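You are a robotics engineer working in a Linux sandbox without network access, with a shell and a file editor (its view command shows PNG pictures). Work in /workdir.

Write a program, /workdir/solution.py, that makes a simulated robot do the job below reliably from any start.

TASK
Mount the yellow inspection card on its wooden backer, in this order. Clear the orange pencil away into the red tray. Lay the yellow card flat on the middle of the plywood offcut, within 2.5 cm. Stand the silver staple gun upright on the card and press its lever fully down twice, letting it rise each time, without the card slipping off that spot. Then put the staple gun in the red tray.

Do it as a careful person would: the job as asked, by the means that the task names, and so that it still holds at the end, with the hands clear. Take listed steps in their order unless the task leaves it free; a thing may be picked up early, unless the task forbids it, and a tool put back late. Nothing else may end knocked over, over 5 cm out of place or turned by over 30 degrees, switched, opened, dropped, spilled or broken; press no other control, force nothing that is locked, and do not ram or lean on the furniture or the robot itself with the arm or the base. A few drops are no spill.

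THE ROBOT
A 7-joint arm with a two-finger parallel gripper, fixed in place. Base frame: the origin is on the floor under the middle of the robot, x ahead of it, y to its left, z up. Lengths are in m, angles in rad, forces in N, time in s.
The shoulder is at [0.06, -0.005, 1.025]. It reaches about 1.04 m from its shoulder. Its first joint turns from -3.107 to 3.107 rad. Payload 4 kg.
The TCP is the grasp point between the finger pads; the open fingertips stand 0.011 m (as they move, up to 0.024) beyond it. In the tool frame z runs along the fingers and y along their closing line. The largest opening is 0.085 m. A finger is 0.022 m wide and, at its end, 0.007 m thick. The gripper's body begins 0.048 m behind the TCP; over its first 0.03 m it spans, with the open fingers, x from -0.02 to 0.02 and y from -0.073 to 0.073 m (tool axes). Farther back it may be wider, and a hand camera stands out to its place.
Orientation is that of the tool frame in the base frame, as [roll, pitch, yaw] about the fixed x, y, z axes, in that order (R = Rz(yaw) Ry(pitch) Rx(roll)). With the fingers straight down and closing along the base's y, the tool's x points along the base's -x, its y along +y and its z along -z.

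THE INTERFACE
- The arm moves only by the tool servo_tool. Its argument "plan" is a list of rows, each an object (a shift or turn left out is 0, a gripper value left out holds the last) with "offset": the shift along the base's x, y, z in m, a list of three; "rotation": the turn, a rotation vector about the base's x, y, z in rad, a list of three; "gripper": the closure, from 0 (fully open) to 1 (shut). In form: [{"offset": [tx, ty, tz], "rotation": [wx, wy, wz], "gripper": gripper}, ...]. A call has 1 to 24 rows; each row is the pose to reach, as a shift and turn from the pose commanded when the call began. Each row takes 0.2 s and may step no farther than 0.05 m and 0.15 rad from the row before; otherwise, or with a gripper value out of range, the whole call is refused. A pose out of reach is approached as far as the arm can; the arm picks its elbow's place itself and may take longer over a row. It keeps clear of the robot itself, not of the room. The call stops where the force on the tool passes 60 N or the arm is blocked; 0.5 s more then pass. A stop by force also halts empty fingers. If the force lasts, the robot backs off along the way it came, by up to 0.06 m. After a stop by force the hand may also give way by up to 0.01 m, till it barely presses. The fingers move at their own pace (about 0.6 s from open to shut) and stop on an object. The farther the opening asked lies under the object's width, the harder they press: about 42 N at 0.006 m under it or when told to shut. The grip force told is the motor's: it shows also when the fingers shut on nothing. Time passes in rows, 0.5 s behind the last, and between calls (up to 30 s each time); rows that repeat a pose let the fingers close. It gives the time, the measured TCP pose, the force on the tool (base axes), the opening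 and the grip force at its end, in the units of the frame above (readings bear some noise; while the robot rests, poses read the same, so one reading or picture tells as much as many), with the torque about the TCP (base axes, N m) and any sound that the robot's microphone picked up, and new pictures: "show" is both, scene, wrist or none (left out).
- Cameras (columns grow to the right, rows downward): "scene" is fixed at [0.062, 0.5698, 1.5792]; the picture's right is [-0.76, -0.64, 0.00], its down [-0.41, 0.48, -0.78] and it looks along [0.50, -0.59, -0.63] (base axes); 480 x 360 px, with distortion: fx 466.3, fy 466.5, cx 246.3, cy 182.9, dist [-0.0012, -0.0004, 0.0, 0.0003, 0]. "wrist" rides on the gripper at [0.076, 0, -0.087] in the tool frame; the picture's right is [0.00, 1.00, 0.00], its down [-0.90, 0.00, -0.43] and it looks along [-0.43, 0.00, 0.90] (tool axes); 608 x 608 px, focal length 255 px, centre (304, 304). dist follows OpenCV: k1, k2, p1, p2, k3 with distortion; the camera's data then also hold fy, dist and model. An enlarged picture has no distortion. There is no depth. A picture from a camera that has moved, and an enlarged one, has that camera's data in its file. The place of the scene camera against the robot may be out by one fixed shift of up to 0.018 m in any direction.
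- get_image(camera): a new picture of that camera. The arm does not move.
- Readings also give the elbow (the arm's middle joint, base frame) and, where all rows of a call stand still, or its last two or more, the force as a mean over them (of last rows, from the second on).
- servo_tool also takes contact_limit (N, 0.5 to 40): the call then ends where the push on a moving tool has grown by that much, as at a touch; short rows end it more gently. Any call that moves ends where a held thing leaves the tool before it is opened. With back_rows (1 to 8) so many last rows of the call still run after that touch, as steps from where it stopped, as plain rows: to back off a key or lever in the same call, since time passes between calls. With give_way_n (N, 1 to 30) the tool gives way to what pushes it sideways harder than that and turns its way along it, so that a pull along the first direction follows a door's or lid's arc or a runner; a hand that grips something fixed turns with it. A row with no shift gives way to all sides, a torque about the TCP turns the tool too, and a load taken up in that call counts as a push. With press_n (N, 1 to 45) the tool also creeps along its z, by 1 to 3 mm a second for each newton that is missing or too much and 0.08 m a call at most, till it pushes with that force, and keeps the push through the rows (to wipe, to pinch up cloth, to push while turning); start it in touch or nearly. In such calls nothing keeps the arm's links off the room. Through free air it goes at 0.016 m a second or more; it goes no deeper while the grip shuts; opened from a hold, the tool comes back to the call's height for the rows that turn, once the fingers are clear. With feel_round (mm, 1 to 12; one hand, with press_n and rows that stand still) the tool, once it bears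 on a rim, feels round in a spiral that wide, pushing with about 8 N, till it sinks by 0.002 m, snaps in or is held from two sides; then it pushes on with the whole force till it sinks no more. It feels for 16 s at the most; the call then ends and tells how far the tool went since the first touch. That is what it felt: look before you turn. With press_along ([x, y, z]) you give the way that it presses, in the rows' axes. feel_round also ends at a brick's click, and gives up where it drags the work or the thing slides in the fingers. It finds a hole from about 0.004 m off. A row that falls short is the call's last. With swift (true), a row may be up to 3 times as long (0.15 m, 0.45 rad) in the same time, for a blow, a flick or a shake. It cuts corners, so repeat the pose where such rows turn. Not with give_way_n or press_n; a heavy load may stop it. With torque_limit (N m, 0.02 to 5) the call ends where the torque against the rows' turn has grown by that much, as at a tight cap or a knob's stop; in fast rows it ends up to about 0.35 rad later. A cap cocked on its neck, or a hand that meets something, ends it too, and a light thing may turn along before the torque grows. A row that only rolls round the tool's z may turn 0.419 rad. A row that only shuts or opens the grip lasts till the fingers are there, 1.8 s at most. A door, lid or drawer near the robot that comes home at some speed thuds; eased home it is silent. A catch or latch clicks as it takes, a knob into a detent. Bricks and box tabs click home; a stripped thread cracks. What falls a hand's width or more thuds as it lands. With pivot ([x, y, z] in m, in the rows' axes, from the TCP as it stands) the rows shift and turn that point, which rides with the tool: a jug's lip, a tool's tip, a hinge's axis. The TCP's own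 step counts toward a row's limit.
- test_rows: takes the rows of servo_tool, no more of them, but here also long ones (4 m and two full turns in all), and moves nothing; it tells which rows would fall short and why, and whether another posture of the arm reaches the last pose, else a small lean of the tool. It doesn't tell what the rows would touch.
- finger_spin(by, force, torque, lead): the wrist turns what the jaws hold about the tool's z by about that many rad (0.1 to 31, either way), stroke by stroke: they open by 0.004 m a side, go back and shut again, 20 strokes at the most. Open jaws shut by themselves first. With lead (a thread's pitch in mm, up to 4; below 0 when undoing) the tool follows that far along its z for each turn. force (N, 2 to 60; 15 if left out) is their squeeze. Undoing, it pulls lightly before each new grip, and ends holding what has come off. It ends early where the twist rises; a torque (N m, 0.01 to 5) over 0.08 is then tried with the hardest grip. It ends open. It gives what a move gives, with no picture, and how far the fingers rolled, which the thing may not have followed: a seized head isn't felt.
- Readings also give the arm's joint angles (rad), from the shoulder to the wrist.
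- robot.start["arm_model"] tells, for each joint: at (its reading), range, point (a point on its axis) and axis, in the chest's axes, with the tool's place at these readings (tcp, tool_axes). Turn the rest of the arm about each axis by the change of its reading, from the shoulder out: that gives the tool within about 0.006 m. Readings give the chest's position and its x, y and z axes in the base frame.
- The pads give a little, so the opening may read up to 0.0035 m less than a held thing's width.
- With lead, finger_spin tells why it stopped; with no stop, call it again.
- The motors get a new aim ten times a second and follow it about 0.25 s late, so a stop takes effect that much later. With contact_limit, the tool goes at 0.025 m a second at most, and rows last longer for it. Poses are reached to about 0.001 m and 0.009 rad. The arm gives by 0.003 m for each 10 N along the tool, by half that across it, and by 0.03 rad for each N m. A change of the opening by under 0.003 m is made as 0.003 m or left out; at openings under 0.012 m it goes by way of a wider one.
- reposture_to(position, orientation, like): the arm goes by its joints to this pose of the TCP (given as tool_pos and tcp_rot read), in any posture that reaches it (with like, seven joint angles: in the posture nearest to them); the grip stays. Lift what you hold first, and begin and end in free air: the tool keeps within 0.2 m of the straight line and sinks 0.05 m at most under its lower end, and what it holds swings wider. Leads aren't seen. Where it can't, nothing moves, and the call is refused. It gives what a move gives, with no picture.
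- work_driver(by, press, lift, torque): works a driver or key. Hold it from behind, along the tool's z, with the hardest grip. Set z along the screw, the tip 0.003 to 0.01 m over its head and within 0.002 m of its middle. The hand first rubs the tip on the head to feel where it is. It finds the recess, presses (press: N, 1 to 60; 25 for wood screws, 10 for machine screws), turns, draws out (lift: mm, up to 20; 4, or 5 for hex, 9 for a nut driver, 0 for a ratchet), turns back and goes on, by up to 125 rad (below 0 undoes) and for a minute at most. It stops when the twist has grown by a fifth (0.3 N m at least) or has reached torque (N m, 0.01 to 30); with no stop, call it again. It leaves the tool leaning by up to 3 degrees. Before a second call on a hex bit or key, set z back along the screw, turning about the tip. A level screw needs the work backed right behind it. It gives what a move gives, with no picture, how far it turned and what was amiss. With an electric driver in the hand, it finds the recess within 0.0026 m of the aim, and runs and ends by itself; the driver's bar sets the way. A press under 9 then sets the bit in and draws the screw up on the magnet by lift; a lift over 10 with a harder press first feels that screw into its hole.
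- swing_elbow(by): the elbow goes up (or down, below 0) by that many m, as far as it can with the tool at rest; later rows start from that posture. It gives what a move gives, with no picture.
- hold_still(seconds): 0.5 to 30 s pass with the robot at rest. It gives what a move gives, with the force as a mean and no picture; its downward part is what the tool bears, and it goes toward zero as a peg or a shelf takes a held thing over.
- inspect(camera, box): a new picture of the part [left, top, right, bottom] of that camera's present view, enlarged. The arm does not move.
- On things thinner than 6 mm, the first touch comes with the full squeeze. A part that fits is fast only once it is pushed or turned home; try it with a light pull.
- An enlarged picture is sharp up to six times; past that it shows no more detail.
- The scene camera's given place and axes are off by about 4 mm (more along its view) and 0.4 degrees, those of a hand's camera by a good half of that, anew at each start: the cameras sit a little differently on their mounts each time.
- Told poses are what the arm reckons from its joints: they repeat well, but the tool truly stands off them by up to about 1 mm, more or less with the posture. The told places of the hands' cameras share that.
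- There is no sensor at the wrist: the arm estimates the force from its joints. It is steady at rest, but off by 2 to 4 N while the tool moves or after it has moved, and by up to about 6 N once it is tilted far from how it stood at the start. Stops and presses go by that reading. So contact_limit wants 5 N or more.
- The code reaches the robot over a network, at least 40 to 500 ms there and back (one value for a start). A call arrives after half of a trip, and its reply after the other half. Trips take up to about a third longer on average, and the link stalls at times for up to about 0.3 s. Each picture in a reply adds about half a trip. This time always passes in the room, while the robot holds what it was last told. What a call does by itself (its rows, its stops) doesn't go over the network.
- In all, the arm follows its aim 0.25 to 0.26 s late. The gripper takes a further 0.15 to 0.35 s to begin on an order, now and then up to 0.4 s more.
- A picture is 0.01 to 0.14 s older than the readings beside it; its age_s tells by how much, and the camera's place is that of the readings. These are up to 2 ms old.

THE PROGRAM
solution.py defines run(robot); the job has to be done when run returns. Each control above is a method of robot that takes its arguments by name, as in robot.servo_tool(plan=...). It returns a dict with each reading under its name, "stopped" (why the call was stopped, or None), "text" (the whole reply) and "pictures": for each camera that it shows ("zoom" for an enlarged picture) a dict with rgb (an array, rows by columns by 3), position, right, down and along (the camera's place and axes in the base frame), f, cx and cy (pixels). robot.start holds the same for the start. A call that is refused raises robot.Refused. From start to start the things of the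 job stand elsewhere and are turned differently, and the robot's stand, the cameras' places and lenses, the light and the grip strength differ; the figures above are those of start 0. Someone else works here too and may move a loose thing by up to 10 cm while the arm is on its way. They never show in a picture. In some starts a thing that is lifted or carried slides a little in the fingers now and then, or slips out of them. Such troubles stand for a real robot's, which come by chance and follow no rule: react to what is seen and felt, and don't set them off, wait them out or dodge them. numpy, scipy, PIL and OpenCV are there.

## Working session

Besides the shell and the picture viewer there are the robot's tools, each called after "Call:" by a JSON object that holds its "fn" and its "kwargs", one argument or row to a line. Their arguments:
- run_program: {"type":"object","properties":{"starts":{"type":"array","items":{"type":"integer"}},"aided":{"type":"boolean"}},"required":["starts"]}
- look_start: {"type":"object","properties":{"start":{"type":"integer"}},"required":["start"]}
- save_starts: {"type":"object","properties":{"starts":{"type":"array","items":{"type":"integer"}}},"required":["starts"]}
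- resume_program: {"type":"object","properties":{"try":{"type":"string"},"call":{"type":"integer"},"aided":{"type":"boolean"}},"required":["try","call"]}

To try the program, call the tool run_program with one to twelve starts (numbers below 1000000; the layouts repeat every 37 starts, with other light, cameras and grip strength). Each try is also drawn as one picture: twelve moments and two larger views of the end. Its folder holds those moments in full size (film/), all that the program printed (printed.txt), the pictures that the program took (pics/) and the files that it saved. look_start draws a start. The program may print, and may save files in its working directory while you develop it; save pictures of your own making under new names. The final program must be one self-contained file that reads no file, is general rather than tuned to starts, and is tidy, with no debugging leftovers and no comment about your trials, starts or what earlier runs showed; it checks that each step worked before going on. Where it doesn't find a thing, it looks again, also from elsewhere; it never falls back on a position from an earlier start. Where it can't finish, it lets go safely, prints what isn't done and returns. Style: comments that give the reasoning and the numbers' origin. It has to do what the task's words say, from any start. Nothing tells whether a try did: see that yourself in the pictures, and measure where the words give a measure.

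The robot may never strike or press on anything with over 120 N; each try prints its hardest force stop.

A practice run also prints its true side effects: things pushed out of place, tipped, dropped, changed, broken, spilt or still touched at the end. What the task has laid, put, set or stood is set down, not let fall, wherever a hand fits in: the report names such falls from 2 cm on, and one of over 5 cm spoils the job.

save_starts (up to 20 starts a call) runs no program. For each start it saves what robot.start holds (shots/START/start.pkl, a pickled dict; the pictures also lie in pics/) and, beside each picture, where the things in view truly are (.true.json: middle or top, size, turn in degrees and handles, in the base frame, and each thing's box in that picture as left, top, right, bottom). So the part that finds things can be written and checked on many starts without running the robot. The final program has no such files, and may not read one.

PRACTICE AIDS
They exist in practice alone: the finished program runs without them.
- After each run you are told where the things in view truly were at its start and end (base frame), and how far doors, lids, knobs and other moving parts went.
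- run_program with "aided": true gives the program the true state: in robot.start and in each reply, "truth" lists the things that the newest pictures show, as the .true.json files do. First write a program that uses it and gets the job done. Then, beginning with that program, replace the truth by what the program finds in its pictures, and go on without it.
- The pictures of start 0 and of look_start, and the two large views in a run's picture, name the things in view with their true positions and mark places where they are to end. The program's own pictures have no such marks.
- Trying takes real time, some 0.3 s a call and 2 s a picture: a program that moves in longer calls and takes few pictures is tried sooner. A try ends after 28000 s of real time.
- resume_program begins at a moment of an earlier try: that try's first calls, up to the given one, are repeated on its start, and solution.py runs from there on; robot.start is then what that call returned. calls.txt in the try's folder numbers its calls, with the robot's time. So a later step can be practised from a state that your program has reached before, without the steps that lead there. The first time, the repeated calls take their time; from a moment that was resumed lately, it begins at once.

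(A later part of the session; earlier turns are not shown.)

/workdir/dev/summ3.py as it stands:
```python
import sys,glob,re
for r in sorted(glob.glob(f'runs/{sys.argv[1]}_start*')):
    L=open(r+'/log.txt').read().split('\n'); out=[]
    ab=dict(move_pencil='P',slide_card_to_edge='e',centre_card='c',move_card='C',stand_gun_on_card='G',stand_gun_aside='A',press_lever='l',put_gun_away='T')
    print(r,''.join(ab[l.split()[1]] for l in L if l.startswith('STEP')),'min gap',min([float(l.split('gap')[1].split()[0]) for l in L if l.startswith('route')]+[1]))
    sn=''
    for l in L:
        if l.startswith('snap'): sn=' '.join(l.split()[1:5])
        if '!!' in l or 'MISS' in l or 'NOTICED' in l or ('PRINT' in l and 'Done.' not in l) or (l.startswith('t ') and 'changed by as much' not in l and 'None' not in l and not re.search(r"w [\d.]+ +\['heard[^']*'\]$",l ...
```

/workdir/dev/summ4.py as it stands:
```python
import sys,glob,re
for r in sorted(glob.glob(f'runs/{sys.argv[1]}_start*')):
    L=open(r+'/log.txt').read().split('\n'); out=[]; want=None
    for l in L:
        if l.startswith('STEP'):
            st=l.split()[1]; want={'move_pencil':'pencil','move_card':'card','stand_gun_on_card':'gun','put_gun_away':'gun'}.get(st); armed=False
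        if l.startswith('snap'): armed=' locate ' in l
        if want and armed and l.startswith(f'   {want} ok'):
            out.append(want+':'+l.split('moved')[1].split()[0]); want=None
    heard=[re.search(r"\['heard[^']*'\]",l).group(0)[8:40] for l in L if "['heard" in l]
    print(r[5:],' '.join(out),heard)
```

View /workdir/view/a.png

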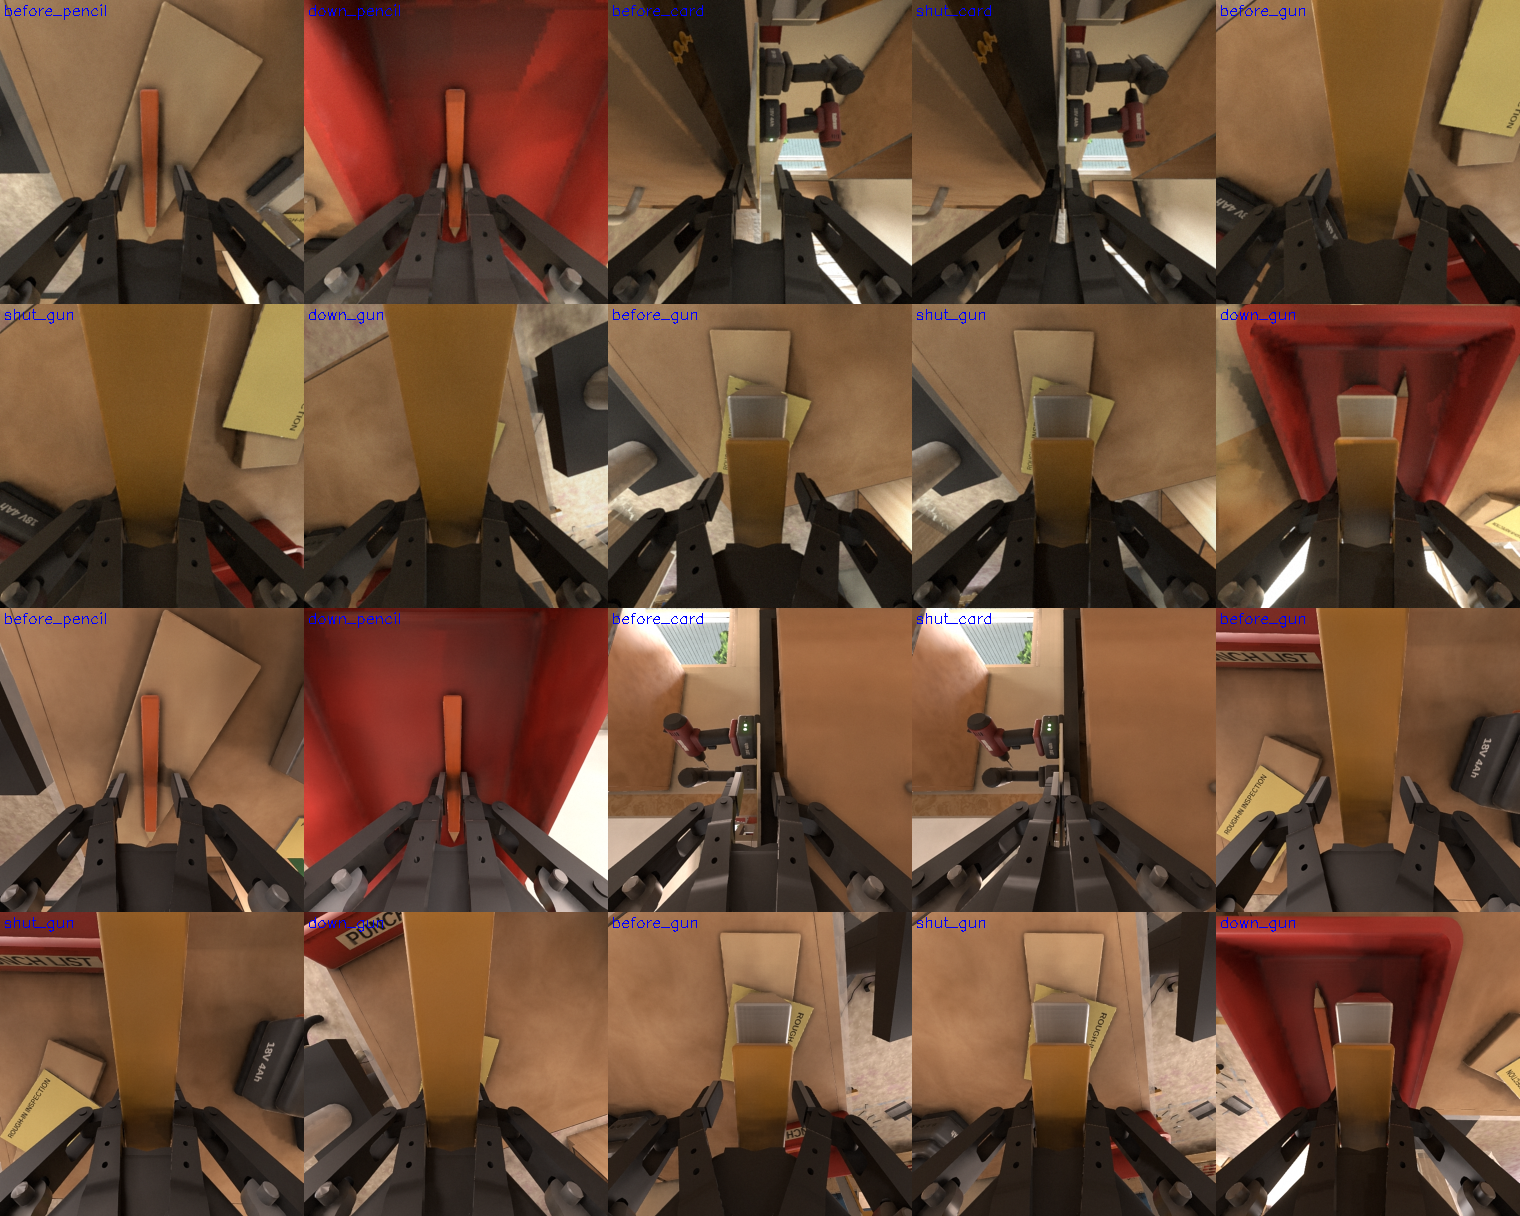

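Call:
{"fn": "run_program", "kwargs": {
  "starts": [208,212,213,214,215,216,217,218,219,220,221,222]
}}

```text
start 208: the program ran to its end; ended at 403 s after 207 calls; force stops 0; side effects: none; picture: runs/019_start208/film.png
truly, at the start (base frame, m): carpenter pencil middle [0.47, -0.081, 0.902], turned -90.0 degrees; punch list tray top [0.709, 0.241, 0.884], turned 179.0 degrees; inspection placard middle [0.81, -0.196, 0.881], turned 0.0 degrees; plywood offcut middle [0.47, -0.069, 0.889], turned -112.0 degrees; staple gun middle [0.621, -0.038, 0.93], turned 103.0 degrees; staple gun lever middle [0.623, -0.048, 1.003], turned to -0.0 degrees (shut 0.0, open 17.0); pipe wrench middle [0.545, 0.569, 1.095], turned -32.0 degrees; punch list tray middle [0.709, 0.241, 0.91], turned 179.0 degrees
truly, at the end (base frame, m): carpenter pencil middle [0.722, 0.212, 0.888], turned -1.0 degrees; inspection placard middle [0.472, -0.068, 0.899], turned 47.0 degrees; plywood offcut middle [0.472, -0.069, 0.889], turned -112.0 degrees; staple gun middle [0.712, 0.251, 0.934], turned 179.0 degrees; staple gun lever middle [0.722, 0.251, 1.007], turned to -0.0 degrees (shut 0.0, open 17.0); impact driver direction switch middle [0.794, -0.001, 1.126], turned to 0.0 degrees (shut 0.0, open 50.0); impact driver middle [0.798, 0.02, 1.028], turned 80.0 degrees; impact driver trigger middle [0.806, 0.066, 1.029], slid to -0.0 (shut 0.0, open 0.008); impact driver chuck middle [0.809, 0.084, 1.088], turned to -0.0 degrees (shut 0.0, open 360.0)
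truly, parts that move: staple gun lever turns from 0 (shut) to 17 (open) degrees: -0 at the start, -0 to 17 on the way, -0 at the end; impact driver direction switch turns from 0 (shut) to 50 (open) degrees: 0 at the start, 0 to 0 on the way, 0 at the end; impact driver chuck turns from 0 (shut) to 360 (open) degrees: -0 at the start, -0 to -0 on the way, -0 at the end; cordless drill direction switch turns from 0 (shut) to 50 (open) degrees: -0 at the start, -0 to -0 on the way, -0 at the end; cordless drill chuck turns from 0 (shut) to 360 (open) degrees: 0 at the start, 0 to 0 on the way, 0 at the end; impact driver trigger slides from 0 (shut) to 8 (open) mm: -0 at the start, -0 to -0 on the way, -0 at the end; cordless drill trigger slides from 0 (shut) to 8 (open) mm: -0 at the start, -0 to -0 on the way, -0 at the end; battery pack release button turns from 0 (shut) to 14 (open) degrees: -0 at the start, -0 to -0 on the way, -0 at the end
Done.

start 212: the program ran to its end; ended at 394 s after 208 calls; force stops 0; side effects: none; picture: runs/019_start212/film.png
truly, at the start (base frame, m): carpenter pencil middle [0.47, -0.081, 0.902], turned -90.0 degrees; punch list tray top [0.576, 0.193, 0.884], turned 180.0 degrees; inspection placard middle [0.639, -0.196, 0.881], turned 0.0 degrees; plywood offcut middle [0.47, -0.069, 0.889], turned -112.0 degrees; staple gun middle [0.64, -0.02, 0.93], turned -90.0 degrees; staple gun lever middle [0.64, -0.01, 1.003], turned to -0.0 degrees (shut 0.0, open 17.0); punch list tray middle [0.576, 0.193, 0.91], turned 180.0 degrees; impact driver direction switch middle [0.794, -0.001, 1.126], turned to 0.0 degrees (shut 0.0, open 50.0); impact driver middle [0.798, 0.02, 1.028], turned 80.0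 degrees
truly, at the end (base frame, m): carpenter pencil middle [0.589, 0.226, 0.888], turned -1.0 degrees; punch list tray top [0.576, 0.193, 0.884], turned 180.0 degrees; inspection placard middle [0.48, -0.062, 0.899], turned 47.0 degrees; plywood offcut middle [0.472, -0.069, 0.889], turned -113.0 degrees; staple gun middle [0.577, 0.172, 0.934], turned 0.0 degrees; staple gun lever middle [0.567, 0.172, 1.007], turned to -0.0 degrees (shut 0.0, open 17.0); punch list tray middle [0.576, 0.193, 0.91], turned 180.0 degrees; impact driver direction switch middle [0.794, -0.001, 1.126], turned to 0.0 degrees (shut 0.0, open 50.0); impact driver middle [0.798, 0.02, 1.028], turned 80.0 degrees; impact driver trigger middle [0.806, 0.066, 1.029], slid to -0.0 (shut 0.0, open 0.008); impact driver chuck middle [0.809, 0.084, 1.088], turned to -0.0 degrees (shut 0.0, open 360.0); battery pack middle [0.8, 0.033, 0.909], turned 80.0 degrees; cordless drill chuck middle [0.872, 0.021, 1.088], turned to 0.0 degrees (shut 0.0, open 360.0)
truly, parts that move: staple gun lever turns from 0 (shut) to 17 (open) degrees: -0 at the start, -0 to 17 on the way, -0 at the end; impact driver direction switch turns from 0 (shut) to 50 (open) degrees: 0 at the start, 0 to 0 on the way, 0 at the end; impact driver chuck turns from 0 (shut) to 360 (open) degrees: -0 at the start, -0 to -0 on the way, -0 at the end; cordless drill direction switch turns from 0 (shut) to 50 (open) degrees: -0 at the start, -0 to -0 on the way, -0 at the end; cordless drill chuck turns from 0 (shut) to 360 (open) degrees: 0 at the start, 0 to 0 on the way, 0 at the end; impact driver trigger slides from 0 (shut) to 8 (open) mm: -0 at the start, -0 to -0 on the way, -0 at the end; cordless drill trigger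 slides from 0 (shut) to 8 (open) mm: -0 at the start, -0 to -0 on the way, -0 at the end; battery pack release button turns from 0 (shut) to 14 (open) degrees: -0 at the start, -0 to -0 on the way, -0 at the end
Done.

start 213: the program ran to its end; ended at 452 s after 203 calls; force stops 0; side effects: none; picture: runs/019_start213/film.png
truly, at the start (base frame, m): carpenter pencil middle [0.42, -0.031, 0.902], turned -90.0 degrees; punch list tray top [0.513, 0.258, 0.884], turned -165.0 degrees; inspection placard middle [0.818, -0.138, 0.881], turned 0.0 degrees; plywood offcut middle [0.42, -0.019, 0.889], turned -112.0 degrees; staple gun middle [0.579, -0.124, 0.93], turned -94.0 degrees; staple gun lever middle [0.58, -0.114, 1.003], turned to -0.0 degrees (shut 0.0, open 17.0); impact driver direction switch middle [0.744, 0.049, 1.126], turned to 0.0 degrees (shut 0.0, open 50.0); punch list tray middle [0.513, 0.258, 0.91], turned -165.0 degrees; impact driver chuck middle [0.759, 0.134, 1.088], turned to -0.0 degrees (shut 0.0, open 360.0); impact driver middle [0.748, 0.07, 1.028], turned 80.0 degrees; impact driver trigger middle [0.756, 0.116, 1.029], slid to -0.0 (shut 0.0, open 0.008)
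truly, at the end (base frame, m): carpenter pencil middle [0.495, 0.281, 0.888], turned -165.0 degrees; punch list tray top [0.513, 0.258, 0.884], turned -165.0 degrees; inspection placard middle [0.421, -0.017, 0.899], turned 38.0 degrees; plywood offcut middle [0.422, -0.019, 0.889], turned -113.0 degrees; staple gun middle [0.518, 0.236, 0.934], turned 15.0 degrees; staple gun lever middle [0.509, 0.234, 1.007], turned to -0.0 degrees (shut 0.0, open 17.0); punch list tray middle [0.513, 0.258, 0.91], turned -165.0 degrees; impact driver direction switch middle [0.744, 0.049, 1.126], turned to 0.0 degrees (shut 0.0, open 50.0); impact driver middle [0.748, 0.07, 1.028], turned 80.0 degrees; impact driver trigger middle [0.756, 0.116, 1.029], slid to -0.0 (shut 0.0, open 0.008); impact driver chuck middle [0.759, 0.134, 1.088], turned to -0.0 degrees (shut 0.0, open 360.0); battery pack middle [0.75, 0.083, 0.909], turned 80.0 degrees
truly, parts that move: staple gun lever turns from 0 (shut) to 17 (open) degrees: -0 at the start, -0 to 17 on the way, -0 at the end; impact driver direction switch turns from 0 (shut) to 50 (open) degrees: 0 at the start, 0 to 0 on the way, 0 at the end; impact driver chuck turns from 0 (shut) to 360 (open) degrees: -0 at the start, -0 to -0 on the way, -0 at the end; impact driver trigger slides from 0 (shut) to 8 (open) mm: -0 at the start, -0 to -0 on the way, -0 at the end; cordless drill chuck turns from 0 (shut) to 360 (open) degrees: 0 at the start, 0 to 0 on the way, 0 at the end; cordless drill direction switch turns from 0 (shut) to 50 (open) degrees: -0 at the start, -0 to -0 on the way, -0 at the end; battery pack release button turns from 0 (shut) to 14 (open) degrees: -0 at the start, -0 to -0 on the way, -0 at the end;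 cordless drill trigger slides from 0 (shut) to 8 (open) mm: -0 at the start, -0 to -0 on the way, -0 at the end
Done.

start 214: the program ran to its end; ended at 373 s after 194 calls; force stops 0; side effects: none; picture: runs/019_start214/film.png
truly, at the start (base frame, m): carpenter pencil middle [0.42, -0.031, 0.902], turned -90.0 degrees; punch list tray top [0.712, 0.278, 0.884], turned -3.0 degrees; inspection placard middle [0.82, -0.162, 0.881], turned 0.0 degrees; plywood offcut middle [0.42, -0.019, 0.889], turned -112.0 degrees; staple gun middle [0.603, -0.073, 0.93], turned -95.0 degrees; staple gun lever middle [0.604, -0.063, 1.003], turned to -0.0 degrees (shut 0.0, open 17.0); impact driver direction switch middle [0.744, 0.049, 1.126], turned to 0.0 degrees (shut 0.0, open 50.0)
truly, at the end (base frame, m): carpenter pencil middle [0.699, 0.251, 0.888], turned 176.0 degrees; inspection placard middle [0.431, -0.018, 0.899], turned 53.0 degrees; plywood offcut middle [0.422, -0.019, 0.889], turned -112.0 degrees; staple gun middle [0.714, 0.291, 0.934], turned 177.0 degrees; staple gun lever middle [0.724, 0.29, 1.007], turned to -0.0 degrees (shut 0.0, open 17.0); impact driver direction switch middle [0.744, 0.049, 1.126], turned to 0.0 degrees (shut 0.0, open 50.0); impact driver middle [0.748, 0.07, 1.028], turned 80.0 degrees; impact driver chuck middle [0.759, 0.134, 1.088], turned to -0.0 degrees (shut 0.0, open 360.0); battery pack middle [0.75, 0.083, 0.909], turned 80.0 degrees; cordless drill chuck middle [0.822, 0.071, 1.088], turned to 0.0 degrees (shut 0.0, open 360.0)
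truly, parts that move: staple gun lever turns from 0 (shut) to 17 (open) degrees: -0 at the start, -0 to 17 on the way, -0 at the end; impact driver direction switch turns from 0 (shut) to 50 (open) degrees: 0 at the start, 0 to 0 on the way, 0 at the end; impact driver chuck turns from 0 (shut) to 360 (open) degrees: -0 at the start, -0 to -0 on the way, -0 at the end; cordless drill chuck turns from 0 (shut) to 360 (open) degrees: 0 at the start, 0 to 0 on the way, 0 at the end; impact driver trigger slides from 0 (shut) to 8 (open) mm: -0 at the start, -0 to -0 on the way, -0 at the end; cordless drill direction switch turns from 0 (shut) to 50 (open) degrees: -0 at the start, -0 to -0 on the way, -0 at the end; battery pack release button turns from 0 (shut) to 14 (open) degrees: -0 at the start, -0 to -0 on the way, -0 at the end; cordless drill trigger slides from 0 (shut) to 8 (open) mm: -0 at the start, -0 to -0 on the way, -0 at the end
Done.

start 215: the program ran to its end; ended at 477 s after 209 calls; force stops 0; side effects: none; picture: runs/019_start215/film.png
truly, at the start (base frame, m): carpenter pencil middle [0.42, -0.031, 0.902], turned -90.0 degrees; punch list tray top [0.674, 0.279, 0.884], turned 7.0 degrees; inspection placard middle [0.733, -0.142, 0.881], turned 0.0 degrees; plywood offcut middle [0.42, -0.019, 0.889], turned -112.0 degrees; staple gun middle [0.394, 0.17, 0.93], turned 179.0 degrees; staple gun lever middle [0.404, 0.17, 1.003], turned to -0.0 degrees (shut 0.0, open 17.0); impact driver direction switch middle [0.744, 0.049, 1.126], turned to 0.0 degrees (shut 0.0, open 50.0); impact driver middle [0.748, 0.07, 1.028], turned 80.0 degrees; impact driver chuck middle [0.759, 0.134, 1.088], turned to -0.0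 degrees (shut 0.0, open 360.0); impact driver trigger middle [0.756, 0.116, 1.029], slid to -0.0 (shut 0.0, open 0.008)
truly, at the end (base frame, m): carpenter pencil middle [0.69, 0.254, 0.888], turned 7.0 degrees; inspection placard middle [0.431, -0.015, 0.899], turned 54.0 degrees; plywood offcut middle [0.423, -0.019, 0.889], turned -112.0 degrees; staple gun middle [0.671, 0.297, 0.934], turned -173.0 degrees; staple gun lever middle [0.681, 0.299, 1.007], turned to -0.0 degrees (shut 0.0, open 17.0); impact driver direction switch middle [0.744, 0.049, 1.126], turned to 0.0 degrees (shut 0.0, open 50.0); impact driver middle [0.748, 0.07, 1.028], turned 80.0 degrees; impact driver trigger middle [0.756, 0.116, 1.029], slid to -0.0 (shut 0.0, open 0.008); impact driver chuck middle [0.759, 0.134, 1.088], turned to -0.0 degrees (shut 0.0, open 360.0); battery pack middle [0.75, 0.083, 0.909], turned 80.0 degrees
truly, parts that move: staple gun lever turns from 0 (shut) to 17 (open) degrees: -0 at the start, -0 to 17 on the way, -0 at the end; impact driver direction switch turns from 0 (shut) to 50 (open) degrees: 0 at the start, 0 to 0 on the way, 0 at the end; impact driver chuck turns from 0 (shut) to 360 (open) degrees: -0 at the start, -0 to -0 on the way, -0 at the end; impact driver trigger slides from 0 (shut) to 8 (open) mm: -0 at the start, -0 to -0 on the way, -0 at the end; cordless drill chuck turns from 0 (shut) to 360 (open) degrees: 0 at the start, 0 to 0 on the way, 0 at the end; cordless drill direction switch turns from 0 (shut) to 50 (open) degrees: -0 at the start, -0 to -0 on the way, -0 at the end; battery pack release button turns from 0 (shut) to 14 (open) degrees: -0 at the start, -0 to -0 on the way, -0 at the end; cordless drill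 trigger slides from 0 (shut) to 8 (open) mm: -0 at the start, -0 to -0 on the way, -0 at the end
Done.

start 216: the program ran to its end; ended at 345 s after 191 calls; force stops 0; side effects: none; picture: runs/019_start216/film.png
truly, at the start (base frame, m): carpenter pencil middle [0.42, -0.081, 0.902], turned -90.0 degrees; punch list tray top [0.657, 0.218, 0.884], turned 6.0 degrees; inspection placard middle [0.66, -0.19, 0.881], turned 0.0 degrees; plywood offcut middle [0.42, -0.069, 0.889], turned -112.0 degrees; staple gun middle [0.632, -0.008, 0.93], turned 111.0 degrees; staple gun lever middle [0.636, -0.017, 1.003], turned to -0.0 degrees (shut 0.0, open 17.0); impact driver direction switch middle [0.744, -0.001, 1.126], turned to 0.0 degrees (shut 0.0, open 50.0); impact driver chuck middle [0.759, 0.084, 1.088], turned to -0.0 degrees (shut 0.0, open 360.0); impact driver middle [0.748, 0.02, 1.028], turned 80.0 degrees; impact driver trigger middle [0.756, 0.066, 1.029], slid to -0.0 (shut 0.0, open 0.008); punch list tray middle [0.657, 0.218, 0.91], turned 6.0 degrees
truly, at the end (base frame, m): carpenter pencil middle [0.666, 0.249, 0.888], turned 5.0 degrees; punch list tray top [0.657, 0.218, 0.884], turned 6.0 degrees; inspection placard middle [0.431, -0.065, 0.899], turned 46.0 degrees; plywood offcut middle [0.422, -0.069, 0.889], turned -112.0 degrees; staple gun middle [0.662, 0.201, 0.934], turned -174.0 degrees; staple gun lever middle [0.672, 0.202, 1.007], turned to -0.0 degrees (shut 0.0, open 17.0); impact driver direction switch middle [0.744, -0.001, 1.126], turned to 0.0 degrees (shut 0.0, open 50.0); impact driver middle [0.748, 0.02, 1.028], turned 80.0 degrees; impact driver chuck middle [0.759, 0.084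, 1.088], turned to -0.0 degrees (shut 0.0, open 360.0); battery pack middle [0.75, 0.033, 0.909], turned 80.0 degrees
truly, parts that move: staple gun lever turns from 0 (shut) to 17 (open) degrees: -0 at the start, -0 to 17 on the way, -0 at the end; impact driver direction switch turns from 0 (shut) to 50 (open) degrees: 0 at the start, 0 to 0 on the way, 0 at the end; impact driver chuck turns from 0 (shut) to 360 (open) degrees: -0 at the start, -0 to -0 on the way, -0 at the end; impact driver trigger slides from 0 (shut) to 8 (open) mm: -0 at the start, -0 to -0 on the way, -0 at the end; cordless drill chuck turns from 0 (shut) to 360 (open) degrees: 0 at the start, 0 to 0 on the way, 0 at the end; cordless drill direction switch turns from 0 (shut) to 50 (open) degrees: -0 at the start, -0 to -0 on the way, -0 at the end; cordless drill trigger slides from 0 (shut) to 8 (open) mm: -0 at the start, -0 to -0 on the way, -0 at the end; battery pack release button turns from 0 (shut) to 14 (open) degrees: -0 at the start, -0 to -0 on the way, -0 at the end
Done.

start 217: the program ran to its end; ended at 410 s after 209 calls; force stops 0; side effects: none; picture: runs/019_start217/film.png
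truly, at the start (base frame, m): carpenter pencil middle [0.42, -0.031, 0.902], turned -90.0 degrees; punch list tray top [0.59, 0.25, 0.884], turned 0.0 degrees; inspection placard middle [0.713, -0.145, 0.881], turned 0.0 degrees; plywood offcut middle [0.42, -0.019, 0.889], turned -112.0 degrees; staple gun middle [0.571, -0.016, 0.93], turned 72.0 degrees; staple gun lever middle [0.568, -0.026, 1.003], turned to -0.0 degrees (shut 0.0, open 17.0); impact driver direction switch middle [0.744, 0.049, 1.126], turned to 0.0 degrees (shut 0.0, open 50.0); impact driver chuck middle [0.759, 0.134, 1.088], turned to -0.0 degrees (shut 0.0, open 360.0); impact driver middle [0.748, 0.07, 1.028], turned 80.0 degrees; punch list tray middle [0.59, 0.25, 0.91], turned 0.0 degrees; impact driver trigger middle [0.756, 0.116, 1.029], slid to -0.0 (shut 0.0, open 0.008)
truly, at the end (base frame, m): punch list tray top [0.59, 0.25, 0.884], turned 0.0 degrees; inspection placard middle [0.42, -0.017, 0.899], turned 39.0 degrees; plywood offcut middle [0.422, -0.019, 0.889], turned -112.0 degrees; staple gun middle [0.591, 0.229, 0.934], turned -180.0 degrees; staple gun lever middle [0.601, 0.229, 1.007], turned to -0.0 degrees (shut 0.0, open 17.0); impact driver direction switch middle [0.744, 0.049, 1.126], turned to 0.0 degrees (shut 0.0, open 50.0); impact driver middle [0.748, 0.07, 1.028], turned 80.0 degrees; impact driver chuck middle [0.759, 0.134, 1.088], turned to -0.0 degrees (shut 0.0, open 360.0); punch list tray middle [0.59, 0.25, 0.91], turned 0.0 degrees; battery pack middle [0.75, 0.083, 0.909], turned 80.0 degrees
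truly, parts that move: staple gun lever turns from 0 (shut) to 17 (open) degrees: -0 at the start, -0 to 17 on the way, -0 at the end; impact driver direction switch turns from 0 (shut) to 50 (open) degrees: 0 at the start, 0 to 0 on the way, 0 at the end; impact driver chuck turns from 0 (shut) to 360 (open) degrees: -0 at the start, -0 to -0 on the way, -0 at the end; impact driver trigger slides from 0 (shut) to 8 (open) mm: -0 at the start, -0 to -0 on the way, -0 at the end; cordless drill chuck turns from 0 (shut) to 360 (open) degrees: 0 at the start, 0 to 0 on the way, 0 at the end; cordless drill direction switch turns from 0 (shut) to 50 (open) degrees: -0 at the start, -0 to -0 on the way, -0 at the end; battery pack release button turns from 0 (shut) to 14 (open) degrees: -0 at the start, -0 to -0 on the way, -0 at the end; end cabinet top drawer slides from 0 (shut) to 400 (open) mm: 0 at the start, 0 to 0 on the way, 0 at the end
Done.

start 218: the program ran to its end; ended at 341 s after 189 calls; force stops 0; side effects: none; picture: runs/019_start218/film.png
truly, at the start (base frame, m): carpenter pencil middle [0.42, 0.019, 0.902], turned -90.0 degrees; inspection placard middle [0.667, -0.106, 0.881], turned 0.0 degrees; plywood offcut middle [0.42, 0.031, 0.889], turned -112.0 degrees; staple gun middle [0.629, 0.087, 0.93], turned 73.0 degrees; staple gun lever middle [0.626, 0.077, 1.003], turned to -0.0 degrees (shut 0.0, open 17.0); impact driver direction switch middle [0.744, 0.099, 1.126], turned to 0.0 degrees (shut 0.0, open 50.0); impact driver middle [0.748, 0.12, 1.028], turned 80.0 degrees; impact driver chuck middle [0.759, 0.184, 1.088], turned to -0.0 degrees (shut 0.0, open 360.0); punch list tray middle [0.59,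 0.3, 0.91], turned 0.0 degrees
truly, at the end (base frame, m): carpenter pencil middle [0.604, 0.331, 0.888], turned 1.0 degrees; punch list tray top [0.59, 0.3, 0.884], turned 0.0 degrees; inspection placard middle [0.43, 0.034, 0.899], turned 47.0 degrees; plywood offcut middle [0.423, 0.031, 0.889], turned -112.0 degrees; staple gun middle [0.592, 0.281, 0.934], turned 180.0 degrees; staple gun lever middle [0.602, 0.281, 1.007], turned to -0.0 degrees (shut 0.0, open 17.0); impact driver direction switch middle [0.744, 0.099, 1.126], turned to -0.0 degrees (shut 0.0, open 50.0); punch list tray middle [0.59, 0.3, 0.91], turned 0.0 degrees; impact driver middle [0.748, 0.12, 1.028], turned 80.0 degrees; impact driver chuck middle [0.759, 0.184, 1.088], turned to -0.0 degrees (shut 0.0, open 360.0); battery pack middle [0.75, 0.133, 0.909], turned 80.0 degrees; battery pack release button middle [0.76, 0.192, 0.921], turned to -0.0 degrees (shut 0.0, open 14.0)
truly, parts that move: staple gun lever turns from 0 (shut) to 17 (open) degrees: -0 at the start, -0 to 17 on the way, -0 at the end; impact driver direction switch turns from 0 (shut) to 50 (open) degrees: 0 at the start, 0 to 0 on the way, -0 at the end; impact driver chuck turns from 0 (shut) to 360 (open) degrees: -0 at the start, -0 to -0 on the way, -0 at the end; impact driver trigger slides from 0 (shut) to 8 (open) mm: -0 at the start, -0 to -0 on the way, -0 at the end; cordless drill direction switch turns from 0 (shut) to 50 (open) degrees: -0 at the start, -0 to -0 on the way, -0 at the end; cordless drill chuck turns from 0 (shut) to 360 (open) degrees: 0 at the start, 0 to 0 on the way, 0 at the end; cordless drill trigger slides from 0 (shut) to 8 (open) mm: -0 at the start, -0 to -0 on the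 way, -0 at the end; battery pack release button turns from 0 (shut) to 14 (open) degrees: -0 at the start, -0 to -0 on the way, -0 at the end
Done.

start 219: the program ran to its end; ended at 423 s after 218 calls; force stops 0; side effects: none; picture: runs/019_start219/film.png
truly, at the start (base frame, m): carpenter pencil middle [0.42, -0.031, 0.902], turned -90.0 degrees; punch list tray top [0.59, 0.25, 0.884], turned 0.0 degrees; inspection placard middle [0.773, -0.143, 0.881], turned 0.0 degrees; plywood offcut middle [0.42, -0.019, 0.889], turned -112.0 degrees; staple gun middle [0.641, -0.06, 0.93], turned 1.0 degrees; staple gun lever middle [0.631, -0.06, 1.003], turned to -0.0 degrees (shut 0.0, open 17.0); impact driver direction switch middle [0.744, 0.049, 1.126], turned to 0.0 degrees (shut 0.0, open 50.0); impact driver chuck middle [0.759, 0.134, 1.088], turned to -0.0 degrees (shut 0.0, open 360.0); punch list tray middle [0.59, 0.25, 0.91], turned 0.0 degrees; impact driver middle [0.748, 0.07, 1.028], turned 80.0 degrees; impact driver trigger middle [0.756, 0.116, 1.029], slid to -0.0 (shut 0.0, open 0.008)
truly, at the end (base frame, m): carpenter pencil middle [0.602, 0.28, 0.888], turned 0.0 degrees; punch list tray top [0.59, 0.25, 0.884], turned 0.0 degrees; inspection placard middle [0.423, -0.019, 0.899], turned 54.0 degrees; plywood offcut middle [0.422, -0.019, 0.889], turned -112.0 degrees; staple gun middle [0.592, 0.231, 0.934], turned 180.0 degrees; staple gun lever middle [0.602, 0.231, 1.007], turned to -0.0 degrees (shut 0.0, open 17.0); impact driver direction switch middle [0.744, 0.049, 1.126], turned to 0.0 degrees (shut 0.0, open 50.0); impact driver middle [0.748, 0.07, 1.028], turned 80.0 degrees; impact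 driver chuck middle [0.759, 0.134, 1.088], turned to -0.0 degrees (shut 0.0, open 360.0); punch list tray middle [0.59, 0.25, 0.91], turned 0.0 degrees; battery pack middle [0.75, 0.083, 0.909], turned 80.0 degrees
truly, parts that move: staple gun lever turns from 0 (shut) to 17 (open) degrees: -0 at the start, -0 to 17 on the way, -0 at the end; impact driver direction switch turns from 0 (shut) to 50 (open) degrees: 0 at the start, 0 to 0 on the way, 0 at the end; impact driver chuck turns from 0 (shut) to 360 (open) degrees: -0 at the start, -0 to -0 on the way, -0 at the end; impact driver trigger slides from 0 (shut) to 8 (open) mm: -0 at the start, -0 to -0 on the way, -0 at the end; cordless drill chuck turns from 0 (shut) to 360 (open) degrees: 0 at the start, 0 to 0 on the way, 0 at the end; cordless drill direction switch turns from 0 (shut) to 50 (open) degrees: -0 at the start, -0 to -0 on the way, -0 at the end; cordless drill trigger slides from 0 (shut) to 8 (open) mm: -0 at the start, -0 to -0 on the way, -0 at the end; battery pack release button turns from 0 (shut) to 14 (open) degrees: -0 at the start, -0 to -0 on the way, -0 at the end
Done.

start 220: the program ran to its end; ended at 421 s after 203 calls; force stops 0; side effects: none; picture: runs/019_start220/film.png
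truly, at the start (base frame, m): carpenter pencil middle [0.42, -0.081, 0.902], turned -90.0 degrees; punch list tray top [0.57, 0.226, 0.884], turned -12.0 degrees; inspection placard middle [0.684, -0.196, 0.881], turned 0.0 degrees; plywood offcut middle [0.42, -0.069, 0.889], turned -112.0 degrees; staple gun middle [0.59, -0.027, 0.93], turned -71.0 degrees; staple gun lever middle [0.587, -0.018, 1.003], turned to -0.0 degrees (shut 0.0, open 17.0); punch list tray middle [0.57, 0.226, 0.91], turned -12.0 degrees; impact driver direction switch middle [0.744, -0.001, 1.126], turned to 0.0 degrees (shut 0.0, open 50.0); impact driver chuck middle [0.759, 0.084, 1.088], turned to -0.0 degrees (shut 0.0, open 360.0); impact driver middle [0.748, 0.02, 1.028], turned 80.0 degrees; impact driver trigger middle [0.756, 0.066, 1.029], slid to -0.0 (shut 0.0, open 0.008)
truly, at the end (base frame, m): carpenter pencil middle [0.574, 0.256, 0.888], turned 168.0 degrees; punch list tray top [0.57, 0.226, 0.884], turned -12.0 degrees; inspection placard middle [0.421, -0.068, 0.899], turned 47.0 degrees; plywood offcut middle [0.422, -0.069, 0.889], turned -112.0 degrees; staple gun middle [0.564, 0.207, 0.934], turned -11.0 degrees; staple gun lever middle [0.554, 0.209, 1.007], turned to -0.0 degrees (shut 0.0, open 17.0); impact driver direction switch middle [0.744, -0.001, 1.126], turned to 0.0 degrees (shut 0.0, open 50.0); punch list tray middle [0.57, 0.226, 0.91], turned -12.0 degrees; impact driver middle [0.748, 0.02, 1.028], turned 80.0 degrees; impact driver chuck middle [0.759, 0.084, 1.088], turned to -0.0 degrees (shut 0.0, open 360.0); impact driver trigger middle [0.756, 0.066, 1.029], slid to -0.0 (shut 0.0, open 0.008); battery pack middle [0.75, 0.033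, 0.909], turned 80.0 degrees; cordless drill chuck middle [0.822, 0.021, 1.088], turned to 0.0 degrees (shut 0.0, open 360.0); cordless drill trigger middle [0.837, -0.019, 1.029], slid to -0.0 (shut 0.0, open 0.008)
truly, parts that move: staple gun lever turns from 0 (shut) to 17 (open) degrees: -0 at the start, -0 to 17 on the way, -0 at the end; impact driver direction switch turns from 0 (shut) to 50 (open) degrees: 0 at the start, 0 to 0 on the way, 0 at the end; impact driver chuck turns from 0 (shut) to 360 (open) degrees: -0 at the start, -0 to -0 on the way, -0 at the end; impact driver trigger slides from 0 (shut) to 8 (open) mm: -0 at the start, -0 to -0 on the way, -0 at the end; cordless drill chuck turns from 0 (shut) to 360 (open) degrees: 0 at the start, 0 to 0 on the way, 0 at the end; cordless drill direction switch turns from 0 (shut) to 50 (open) degrees: -0 at the start, -0 to -0 on the way, -0 at the end; cordless drill trigger slides from 0 (shut) to 8 (open) mm: -0 at the start, -0 to -0 on the way, -0 at the end; battery pack release button turns from 0 (shut) to 14 (open) degrees: -0 at the start, -0 to -0 on the way, -0 at the end
Done.

start 221: the program ran to its end; ended at 418 s after 197 calls; force stops 0; side effects: none; picture: runs/019_start221/film.png
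truly, at the start (base frame, m): carpenter pencil middle [0.42, -0.081, 0.902], turned -90.0 degrees; punch list tray top [0.791, 0.217, 0.884], turned 175.0 degrees; inspection placard middle [0.635, -0.194, 0.881], turned 0.0 degrees; plywood offcut middle [0.42, -0.069, 0.889], turned -112.0 degrees; staple gun middle [0.617, -0.039, 0.93], turned -120.0 degrees; staple gun lever middle [0.622, -0.03, 1.003], turned to -0.0 degrees (shut 0.0, open 17.0); pipe wrench middle [0.495, 0.569, 1.095], turned -32.0 degrees; impact driver chuck middle [0.759, 0.084, 1.088], turned to -0.0 degrees (shut 0.0, open 360.0); impact driver direction switch middle [0.744, -0.001, 1.126], turned to 0.0 degrees (shut 0.0, open 50.0); impact driver trigger middle [0.756, 0.066, 1.029], slid to -0.0 (shut 0.0, open 0.008); impact driver middle [0.748, 0.02, 1.028], turned 80.0 degrees
truly, at the end (base frame, m): carpenter pencil middle [0.804, 0.248, 0.888], turned -6.0 degrees; punch list tray top [0.79, 0.217, 0.884], turned 175.0 degrees; inspection placard middle [0.429, -0.062, 0.899], turned 46.0 degrees; plywood offcut middle [0.422, -0.069, 0.889], turned -113.0 degrees; staple gun middle [0.788, 0.198, 0.934], turned 175.0 degrees; staple gun lever middle [0.798, 0.197, 1.007], turned to -0.0 degrees (shut 0.0, open 17.0); impact driver direction switch middle [0.744, -0.001, 1.126], turned to 0.0 degrees (shut 0.0, open 50.0); impact driver middle [0.748, 0.02, 1.028], turned 80.0 degrees; impact driver trigger middle [0.756, 0.066, 1.029], slid to -0.0 (shut 0.0, open 0.008); impact driver chuck middle [0.759, 0.084, 1.088], turned to -0.0 degrees (shut 0.0, open 360.0); battery pack middle [0.75, 0.033, 0.909], turned 80.0 degrees; cordless drill chuck middle [0.822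, 0.021, 1.088], turned to 0.0 degrees (shut 0.0, open 360.0)
truly, parts that move: staple gun lever turns from 0 (shut) to 17 (open) degrees: -0 at the start, -0 to 17 on the way, -0 at the end; impact driver chuck turns from 0 (shut) to 360 (open) degrees: -0 at the start, -0 to -0 on the way, -0 at the end; impact driver direction switch turns from 0 (shut) to 50 (open) degrees: 0 at the start, 0 to 0 on the way, 0 at the end; impact driver trigger slides from 0 (shut) to 8 (open) mm: -0 at the start, -0 to -0 on the way, -0 at the end; cordless drill chuck turns from 0 (shut) to 360 (open) degrees: 0 at the start, 0 to 0 on the way, 0 at the end; cordless drill direction switch turns from 0 (shut) to 50 (open) degrees: -0 at the start, -0 to -0 on the way, -0 at the end; cordless drill trigger slides from 0 (shut) to 8 (open) mm: -0 at the start, -0 to -0 on the way, -0 at the end; battery pack release button turns from 0 (shut) to 14 (open) degrees: -0 at the start, -0 to -0 on the way, -0 at the end
Done.

start 222: the program ran to its end; ended at 439 s after 201 calls; force stops 0; side effects: none; picture: runs/019_start222/film.png
truly, at the start (base frame, m): carpenter pencil middle [0.47, -0.031, 0.902], turned -90.0 degrees; punch list tray top [0.656, 0.279, 0.884], turned -3.0 degrees; inspection placard middle [0.681, -0.124, 0.881], turned 0.0 degrees; plywood offcut middle [0.47, -0.019, 0.889], turned -112.0 degrees; staple gun middle [0.641, 0.06, 0.93], turned -118.0 degrees; staple gun lever middle [0.646, 0.069, 1.003], turned to -0.0 degrees (shut 0.0, open 17.0); impact driver direction switch middle [0.794, 0.049, 1.126], turned to 0.0 degrees (shut 0.0, open 50.0)
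truly, at the end (base frame, m): carpenter pencil middle [0.641, 0.25, 0.888], turned 177.0 degrees; punch list tray top [0.656, 0.279, 0.884], turned -3.0 degrees; inspection placard middle [0.469, -0.02, 0.899], turned 46.0 degrees; plywood offcut middle [0.472, -0.019, 0.889], turned -113.0 degrees; staple gun middle [0.657, 0.289, 0.934], turned -2.0 degrees; staple gun lever middle [0.647, 0.29, 1.007], turned to -0.0 degrees (shut 0.0, open 17.0); impact driver direction switch middle [0.794, 0.049, 1.126], turned to 0.0 degrees (shut 0.0, open 50.0); impact driver middle [0.798, 0.07, 1.028], turned 80.0 degrees; impact driver trigger middle [0.806, 0.116, 1.029], slid to -0.0 (shut 0.0, open 0.008); impact driver chuck middle [0.809, 0.134, 1.088], turned to -0.0 degrees (shut 0.0, open 360.0); punch list tray middle [0.656, 0.279, 0.91], turned -3.0 degrees; battery pack middle [0.8, 0.083, 0.909], turned 80.0 degrees
truly, parts that move: staple gun lever turns from 0 (shut) to 17 (open) degrees: -0 at the start, -0 to 17 on the way, -0 at the end; impact driver direction switch turns from 0 (shut) to 50 (open) degrees: 0 at the start, 0 to 0 on the way, 0 at the end; impact driver chuck turns from 0 (shut) to 360 (open) degrees: -0 at the start, -0 to -0 on the way, -0 at the end; cordless drill direction switch turns from 0 (shut) to 50 (open) degrees: -0 at the start, -0 to -0 on the way, -0 at the end; cordless drill chuck turns from 0 (shut) to 360 (open) degrees: 0 at the start, 0 to 0 on the way, 0 at the end; impact driver trigger slides from 0 (shut) to 8 (open) mm: -0 at the start, -0 to -0 on the way, -0 at the end; battery pack release button turns from 0 (shut) to 14 (open) degrees: -0 at the start, -0 to -0 on the way, -0 at the end; cordless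 drill trigger slides from 0 (shut) to 8 (open) mm: -0 at the start, -0 to -0 on the way, -0 at the end
Done.
```

```bash
cd /workdir; python3 dev/summ3.py 019 | grep -v 'carry | card MISS\|moved 1[0-9] !!\|moved 2[0-2] !!' | cut -c1-200; python3 dev/summ4.py 019;  grep -h 'set down dz' runs/019*/log.txt | awk '{printf "%s/%s ", $4, $6}'
```

```text
runs/019_start208 PeCcGllT min gap 0.0077
runs/019_start212 PeeCGllT min gap 0.0181
    17 t 137.6 locate | card ok [ 0.711  -0.2081  0.8809] -1 share 0.94 n 106 doubt 1.0 moved 74 !! edge 39
runs/019_start213 PeCcGllT min gap -1.0
runs/019_start214 PeCGllT min gap -1.0
runs/019_start215 PeeCGllT min gap 0.0141
    17 t 164.6 locate | card ok [ 0.6535 -0.1115  0.8806] 1 share 0.95 n 107 doubt 1.0 moved 91 !! edge 88
    42 t 434.8 put_gun_away/move_gun/carry | tray MISS [0.6744 0.282  0.8811] 8 share 0.88 n 42 doubt 30.0
runs/019_start216 PeCGllT min gap 0.0127
    39 t 311.5 put_gun_away/move_gun/carry | tray MISS [0.6579 0.2176 0.8805] 6 share 0.87 n 39 doubt 30.0
runs/019_start217 PeCcGllT min gap 0.016
runs/019_start218 PeCGllT min gap 0.0005
runs/019_start219 PeCcGllT min gap 0.0127
runs/019_start220 PeCcGllT min gap 0.0063
runs/019_start221 PeCGllT min gap 0.0144
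runs/019_start222 PeCcGllT min gap 0.0076
019_start208 pencil:2 card:10 gun:3 gun:1 [" click']", " thud']", " click']", " thud']"]
019_start212 pencil:2 card:15 gun:2 gun:1 [" click']", " thud']", " click']", " thud']"]
019_start213 pencil:4 card:13 gun:1 gun:2 [" click']", " thud']", " click']", " thud']"]
019_start214 pencil:2 card:14 gun:0 gun:3 [" click']", " thud']", " click']", " thud']"]
019_start215 pencil:1 card:19 gun:2 gun:1 [" click']", " thud']", " click']", " thud']"]
019_start216 pencil:1 card:18 gun:1 gun:4 [" click']", " thud']", " click']", " thud']"]
019_start217 pencil:2 card:5 gun:1 gun:2 [" click']", " thud']", " click']", " thud']"]
019_start218 pencil:3 card:21 gun:1 gun:1 [" click']", " thud']", " click']", " thud']"]
019_start219 pencil:3 card:8 gun:1 gun:2 [" click']", " thud']", " click']", " thud']"]
019_start220 pencil:1 card:19 gun:1 gun:2 [" click']", " thud']", " click']", " thud']"]
019_start221 pencil:4 card:21 gun:1 gun:2 [" click']", " thud']", " click']", " thud']"]
019_start222 pencil:1 card:12 gun:1 gun:0 [" click']", " thud']", " click']", " thud']"]
-0.0003/0.0141 0.0003/0.0336 0.0005/0.0344 0.0002/0.014 0.0011/0.0332 0.0012/0.0344 0.0001/0.0139 0.0004/0.0337 0.0012/0.034 -0.0021/0.0141 0.0003/0.0338 0.0004/0.0338 -0.0001/0.0139 -0.0003/0.0341 0.0015/0.0384 -0.0004/0.0139 0.0003/0.0337 0.0003/0.0353 0.0001/0.014 -0.0002/0.0341 0.0013/0.0335 -0.0003/0.014 0.0008/0.0348 0.0004/0.0348 -0.0003/0.0139 0.0007/0.0355 0.0006/0.0343 -0.0009/0.014 0.0008/0.0332 0.0009/0.0344 -0.0202/0.014 0.0002/0.034 0.0006/0.0384 0.0002/0.0141 0.0008/0.0334 0.0016/0.0353 
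```

```bash
cd /workdir; sed -n '/STEP press_lever/,/STEP put/p' runs/019_start218/log.txt | cut -c1-170 | head -12; for s in 218 220 222 208 213 214; do echo == $s; grep -n '^route\|^STEP\|^snap' runs/019_start$s/log.txt | awk '/gap (-|0\.00)/{print prev; print; getline; print} {prev=$0}' | cut -c1-120; done; sed -n '/STEP move_pencil/,/STEP slide/p' runs/019_start221/log.txt | cut -c1-150
```

```text
STEP press_lever t 220.9
route [ 0.4116 -0.0129  1.1007] cost 0.1735 gap 0.0532 n 4 cpu 0.0
snap 30 t 223.6 _w/press_lever/hover_over ('gun',) w 0.0853
   gun ok [0.4246 0.0197 0.9017] 68 share 0.90 n 113 doubt 0.6 moved 1
route [ 0.4112 -0.0127  1.1007] cost 0.101 gap 0.0524 n 4 cpu 0.0
t 230.9 [ 0.411  -0.0132  1.0595] F [-2.   1.1  2.5] w 0.0 stopped in row 10: the force on the tool changed by as much as was ask []
t 232.7 [ 0.4098 -0.0162  1.0382] F [-6.2 -1.8 20.1] w 0.0  ['heard: click']
t 236.6 [ 0.4104 -0.0165  1.0278] F [-5.7 -1.7 30.5] w 0.0  ['heard: thud']
route [ 0.3943 -0.04    1.1675] cost 0.1738 gap 0.0312 n 4 cpu 0.0
snap 31 t 247.9 locate ('gun', 'card') w 0.0853
   card ok [0.4315 0.0363 0.8987] 46 share 0.92 n 67 doubt 1.3 moved 2 edge 188
   gun ok [0.4269 0.0198 0.9017] 68 share 0.89 n 112 doubt 0.8 moved 2
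== 218
78:STEP stand_gun_on_card t 178.8
79:route [0.6482 0.1425 1.0537] cost 2.2907 gap 0.0005 n 12 cpu 0.7
80:snap 24 t 184.2 stand_gun_on_card/move_gun/hover_over ('gun',) w 0.0848
80:snap 24 t 184.2 stand_gun_on_card/move_gun/hover_over ('gun',) w 0.0848
82:route [0.6336 0.1001 1.0637] cost 2.284 gap 0.0008 n 12 cpu 0.4
85:route [0.4255 0.0294 1.0147] cost 0.7121 gap 0.0171 n 14 cpu 0.2
== 220
27:snap 9 t 49.3 _w/move_pencil/hover_over ('pencil',) w 0.0852
34:route [0.5825 0.2525 0.9939] cost 1.9295 gap 0.0063 n 22 cpu 0.6
35:snap 12 t 75.9 _w/move_pencil/carry ('tray',) w 0.014
35:snap 12 t 75.9 _w/move_pencil/carry ('tray',) w 0.014
37:route [0.5853 0.2541 0.9939] cost 1.7407 gap 0.0064 n 28 cpu 0.6
42:route [0.5241 0.2244 1.0902] cost 1.2892 gap 0.0074 n 10 cpu 0.6
== 222
143:route [ 0.4741 -0.0099  1.085 ] cost 0.1012 gap 0.0486 n 4 cpu 0.0
146:route [0.6672 0.2888 1.048 ] cost 1.7236 gap 0.0076 n 30 cpu 1.0
147:snap 41 t 399.5 put_gun_away/move_gun/carry ('tray',) w 0.0353
147:snap 41 t 399.5 put_gun_away/move_gun/carry ('tray',) w 0.0353
149:route [0.6664 0.2885 1.048 ] cost 1.6227 gap 0.0076 n 8 cpu 0.7
154:route [0.5972 0.26   1.1508] cost 0.263 gap 0.0211 n 8 cpu 0.1
== 208
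150:route [0.701  0.2517 1.0473] cost 1.1785 gap 0.0117 n 8 cpu 0.6
155:route [0.69   0.1811 1.1482] cost 1.2305 gap 0.0077 n 9 cpu 0.6
156:snap 43 t 387.3 locate ('gun',) w 0.0851
== 213
66:STEP move_card t 170.5
67:route [ 0.7699 -0.2919  0.9336] cost 12.3993 gap -1.0 n 35 cpu 0.5
68:route [ 0.7614 -0.2929  0.9336] cost 0.3251 gap 0.0362 n 12 cpu 0.0
== 214
27:snap 9 t 47.6 _w/move_pencil/hover_over ('pencil',) w 0.0851
34:route [0.711  0.2503 0.9956] cost 13.6095 gap -1.0 n 47 cpu 1.2
35:route [0.7149 0.3103 1.0029] cost 1.585 gap 0.0094 n 29 cpu 0.7
STEP move_pencil t 45.0
route [ 0.4182 -0.068   1.03  ] cost 0.1988 gap 0.0992 n 8 cpu 0.0
snap 9 t 50.0 _w/move_pencil/hover_over ('pencil',) w 0.0852
   pencil ok [ 0.4189 -0.068   0.898 ] 90 share 0.96 n 118 doubt 1.1 moved 1
t 63.5 [ 0.4184 -0.0674  0.9192] F [-0.3 -2.9 -0.7] w 0.0452 stopped in row 4: the force on the tool changed by as much as was aske []
t 64.9 [ 0.4188 -0.0674  0.9192] F [ 0.5 -2.3 -0.8] w 0.0452 stopped in row 3: the force on the tool changed by as much as was aske []
extra 10 before_pencil
extra 11 shut_pencil
felt pencil z 0.8972 top 0.8802
route [0.7829 0.2483 1.0153] cost 0.9569 gap 0.0206 n 29 cpu 0.2
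elbow off 0.0677 -> 0.0359 tcp moved 0.0009 dt 1.5 [ 0.25  0.72 -0.25  0.98  0.22  1.13  2.52]
snap 12 t 80.6 _w/move_pencil/carry ('tray',) w 0.014
   tray ok [0.79   0.2176 0.8802] 175 share 0.84 n 29 doubt 2.5 moved 1
route [0.7842 0.2481 1.0153] cost 0.5145 gap 0.0205 n 4 cpu 0.1
t 93.4 [0.7845 0.2477 0.9233] F [ 0.  -2.8 -1.4] w 0.014 stopped in row 6: the force on the tool changed by as much as was aske []
t 95.3 [0.7844 0.248  0.9206] F [ 1.3 -2.7 -0.5] w 0.014 stopped in row 5: the force on the tool changed by as much as was aske []
t 98.2 [0.785  0.2478 0.91  ] F [ 1.8 -3.8 -0.3] w 0.014 stopped in row 10: the force on the tool changed by as much as was ask []
t 99.9 [0.7845 0.2481 0.9101] F [ 1.2 -1.6 -0.6] w 0.014 stopped in row 5: the force on the tool changed by as much as was aske []
set down dz -0.0202 w 0.014
extra 13 down_pencil
route [0.6858 0.1786 1.0637] cost 0.2399 gap 0.0246 n 20 cpu 0.1
snap 14 t 113.8 locate ('pencil',) w 0.0852
   pencil ok [0.7882 0.2502 0.8842] 175 share 0.93 n 120 doubt 1.6 moved 4
route [ 0.5663 -0.2037  1.0861] cost 0.5105 gap 0.0255 n 23 cpu 0.1
snap 15 t 121.7 locate ('card',) w 0.0852
   card ok [ 0.6328 -0.192   0.8802] 0 share 0.95 n 107 doubt 0.8 moved 2 edge 55
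STEP slide_card_to_edge t 121.7
```

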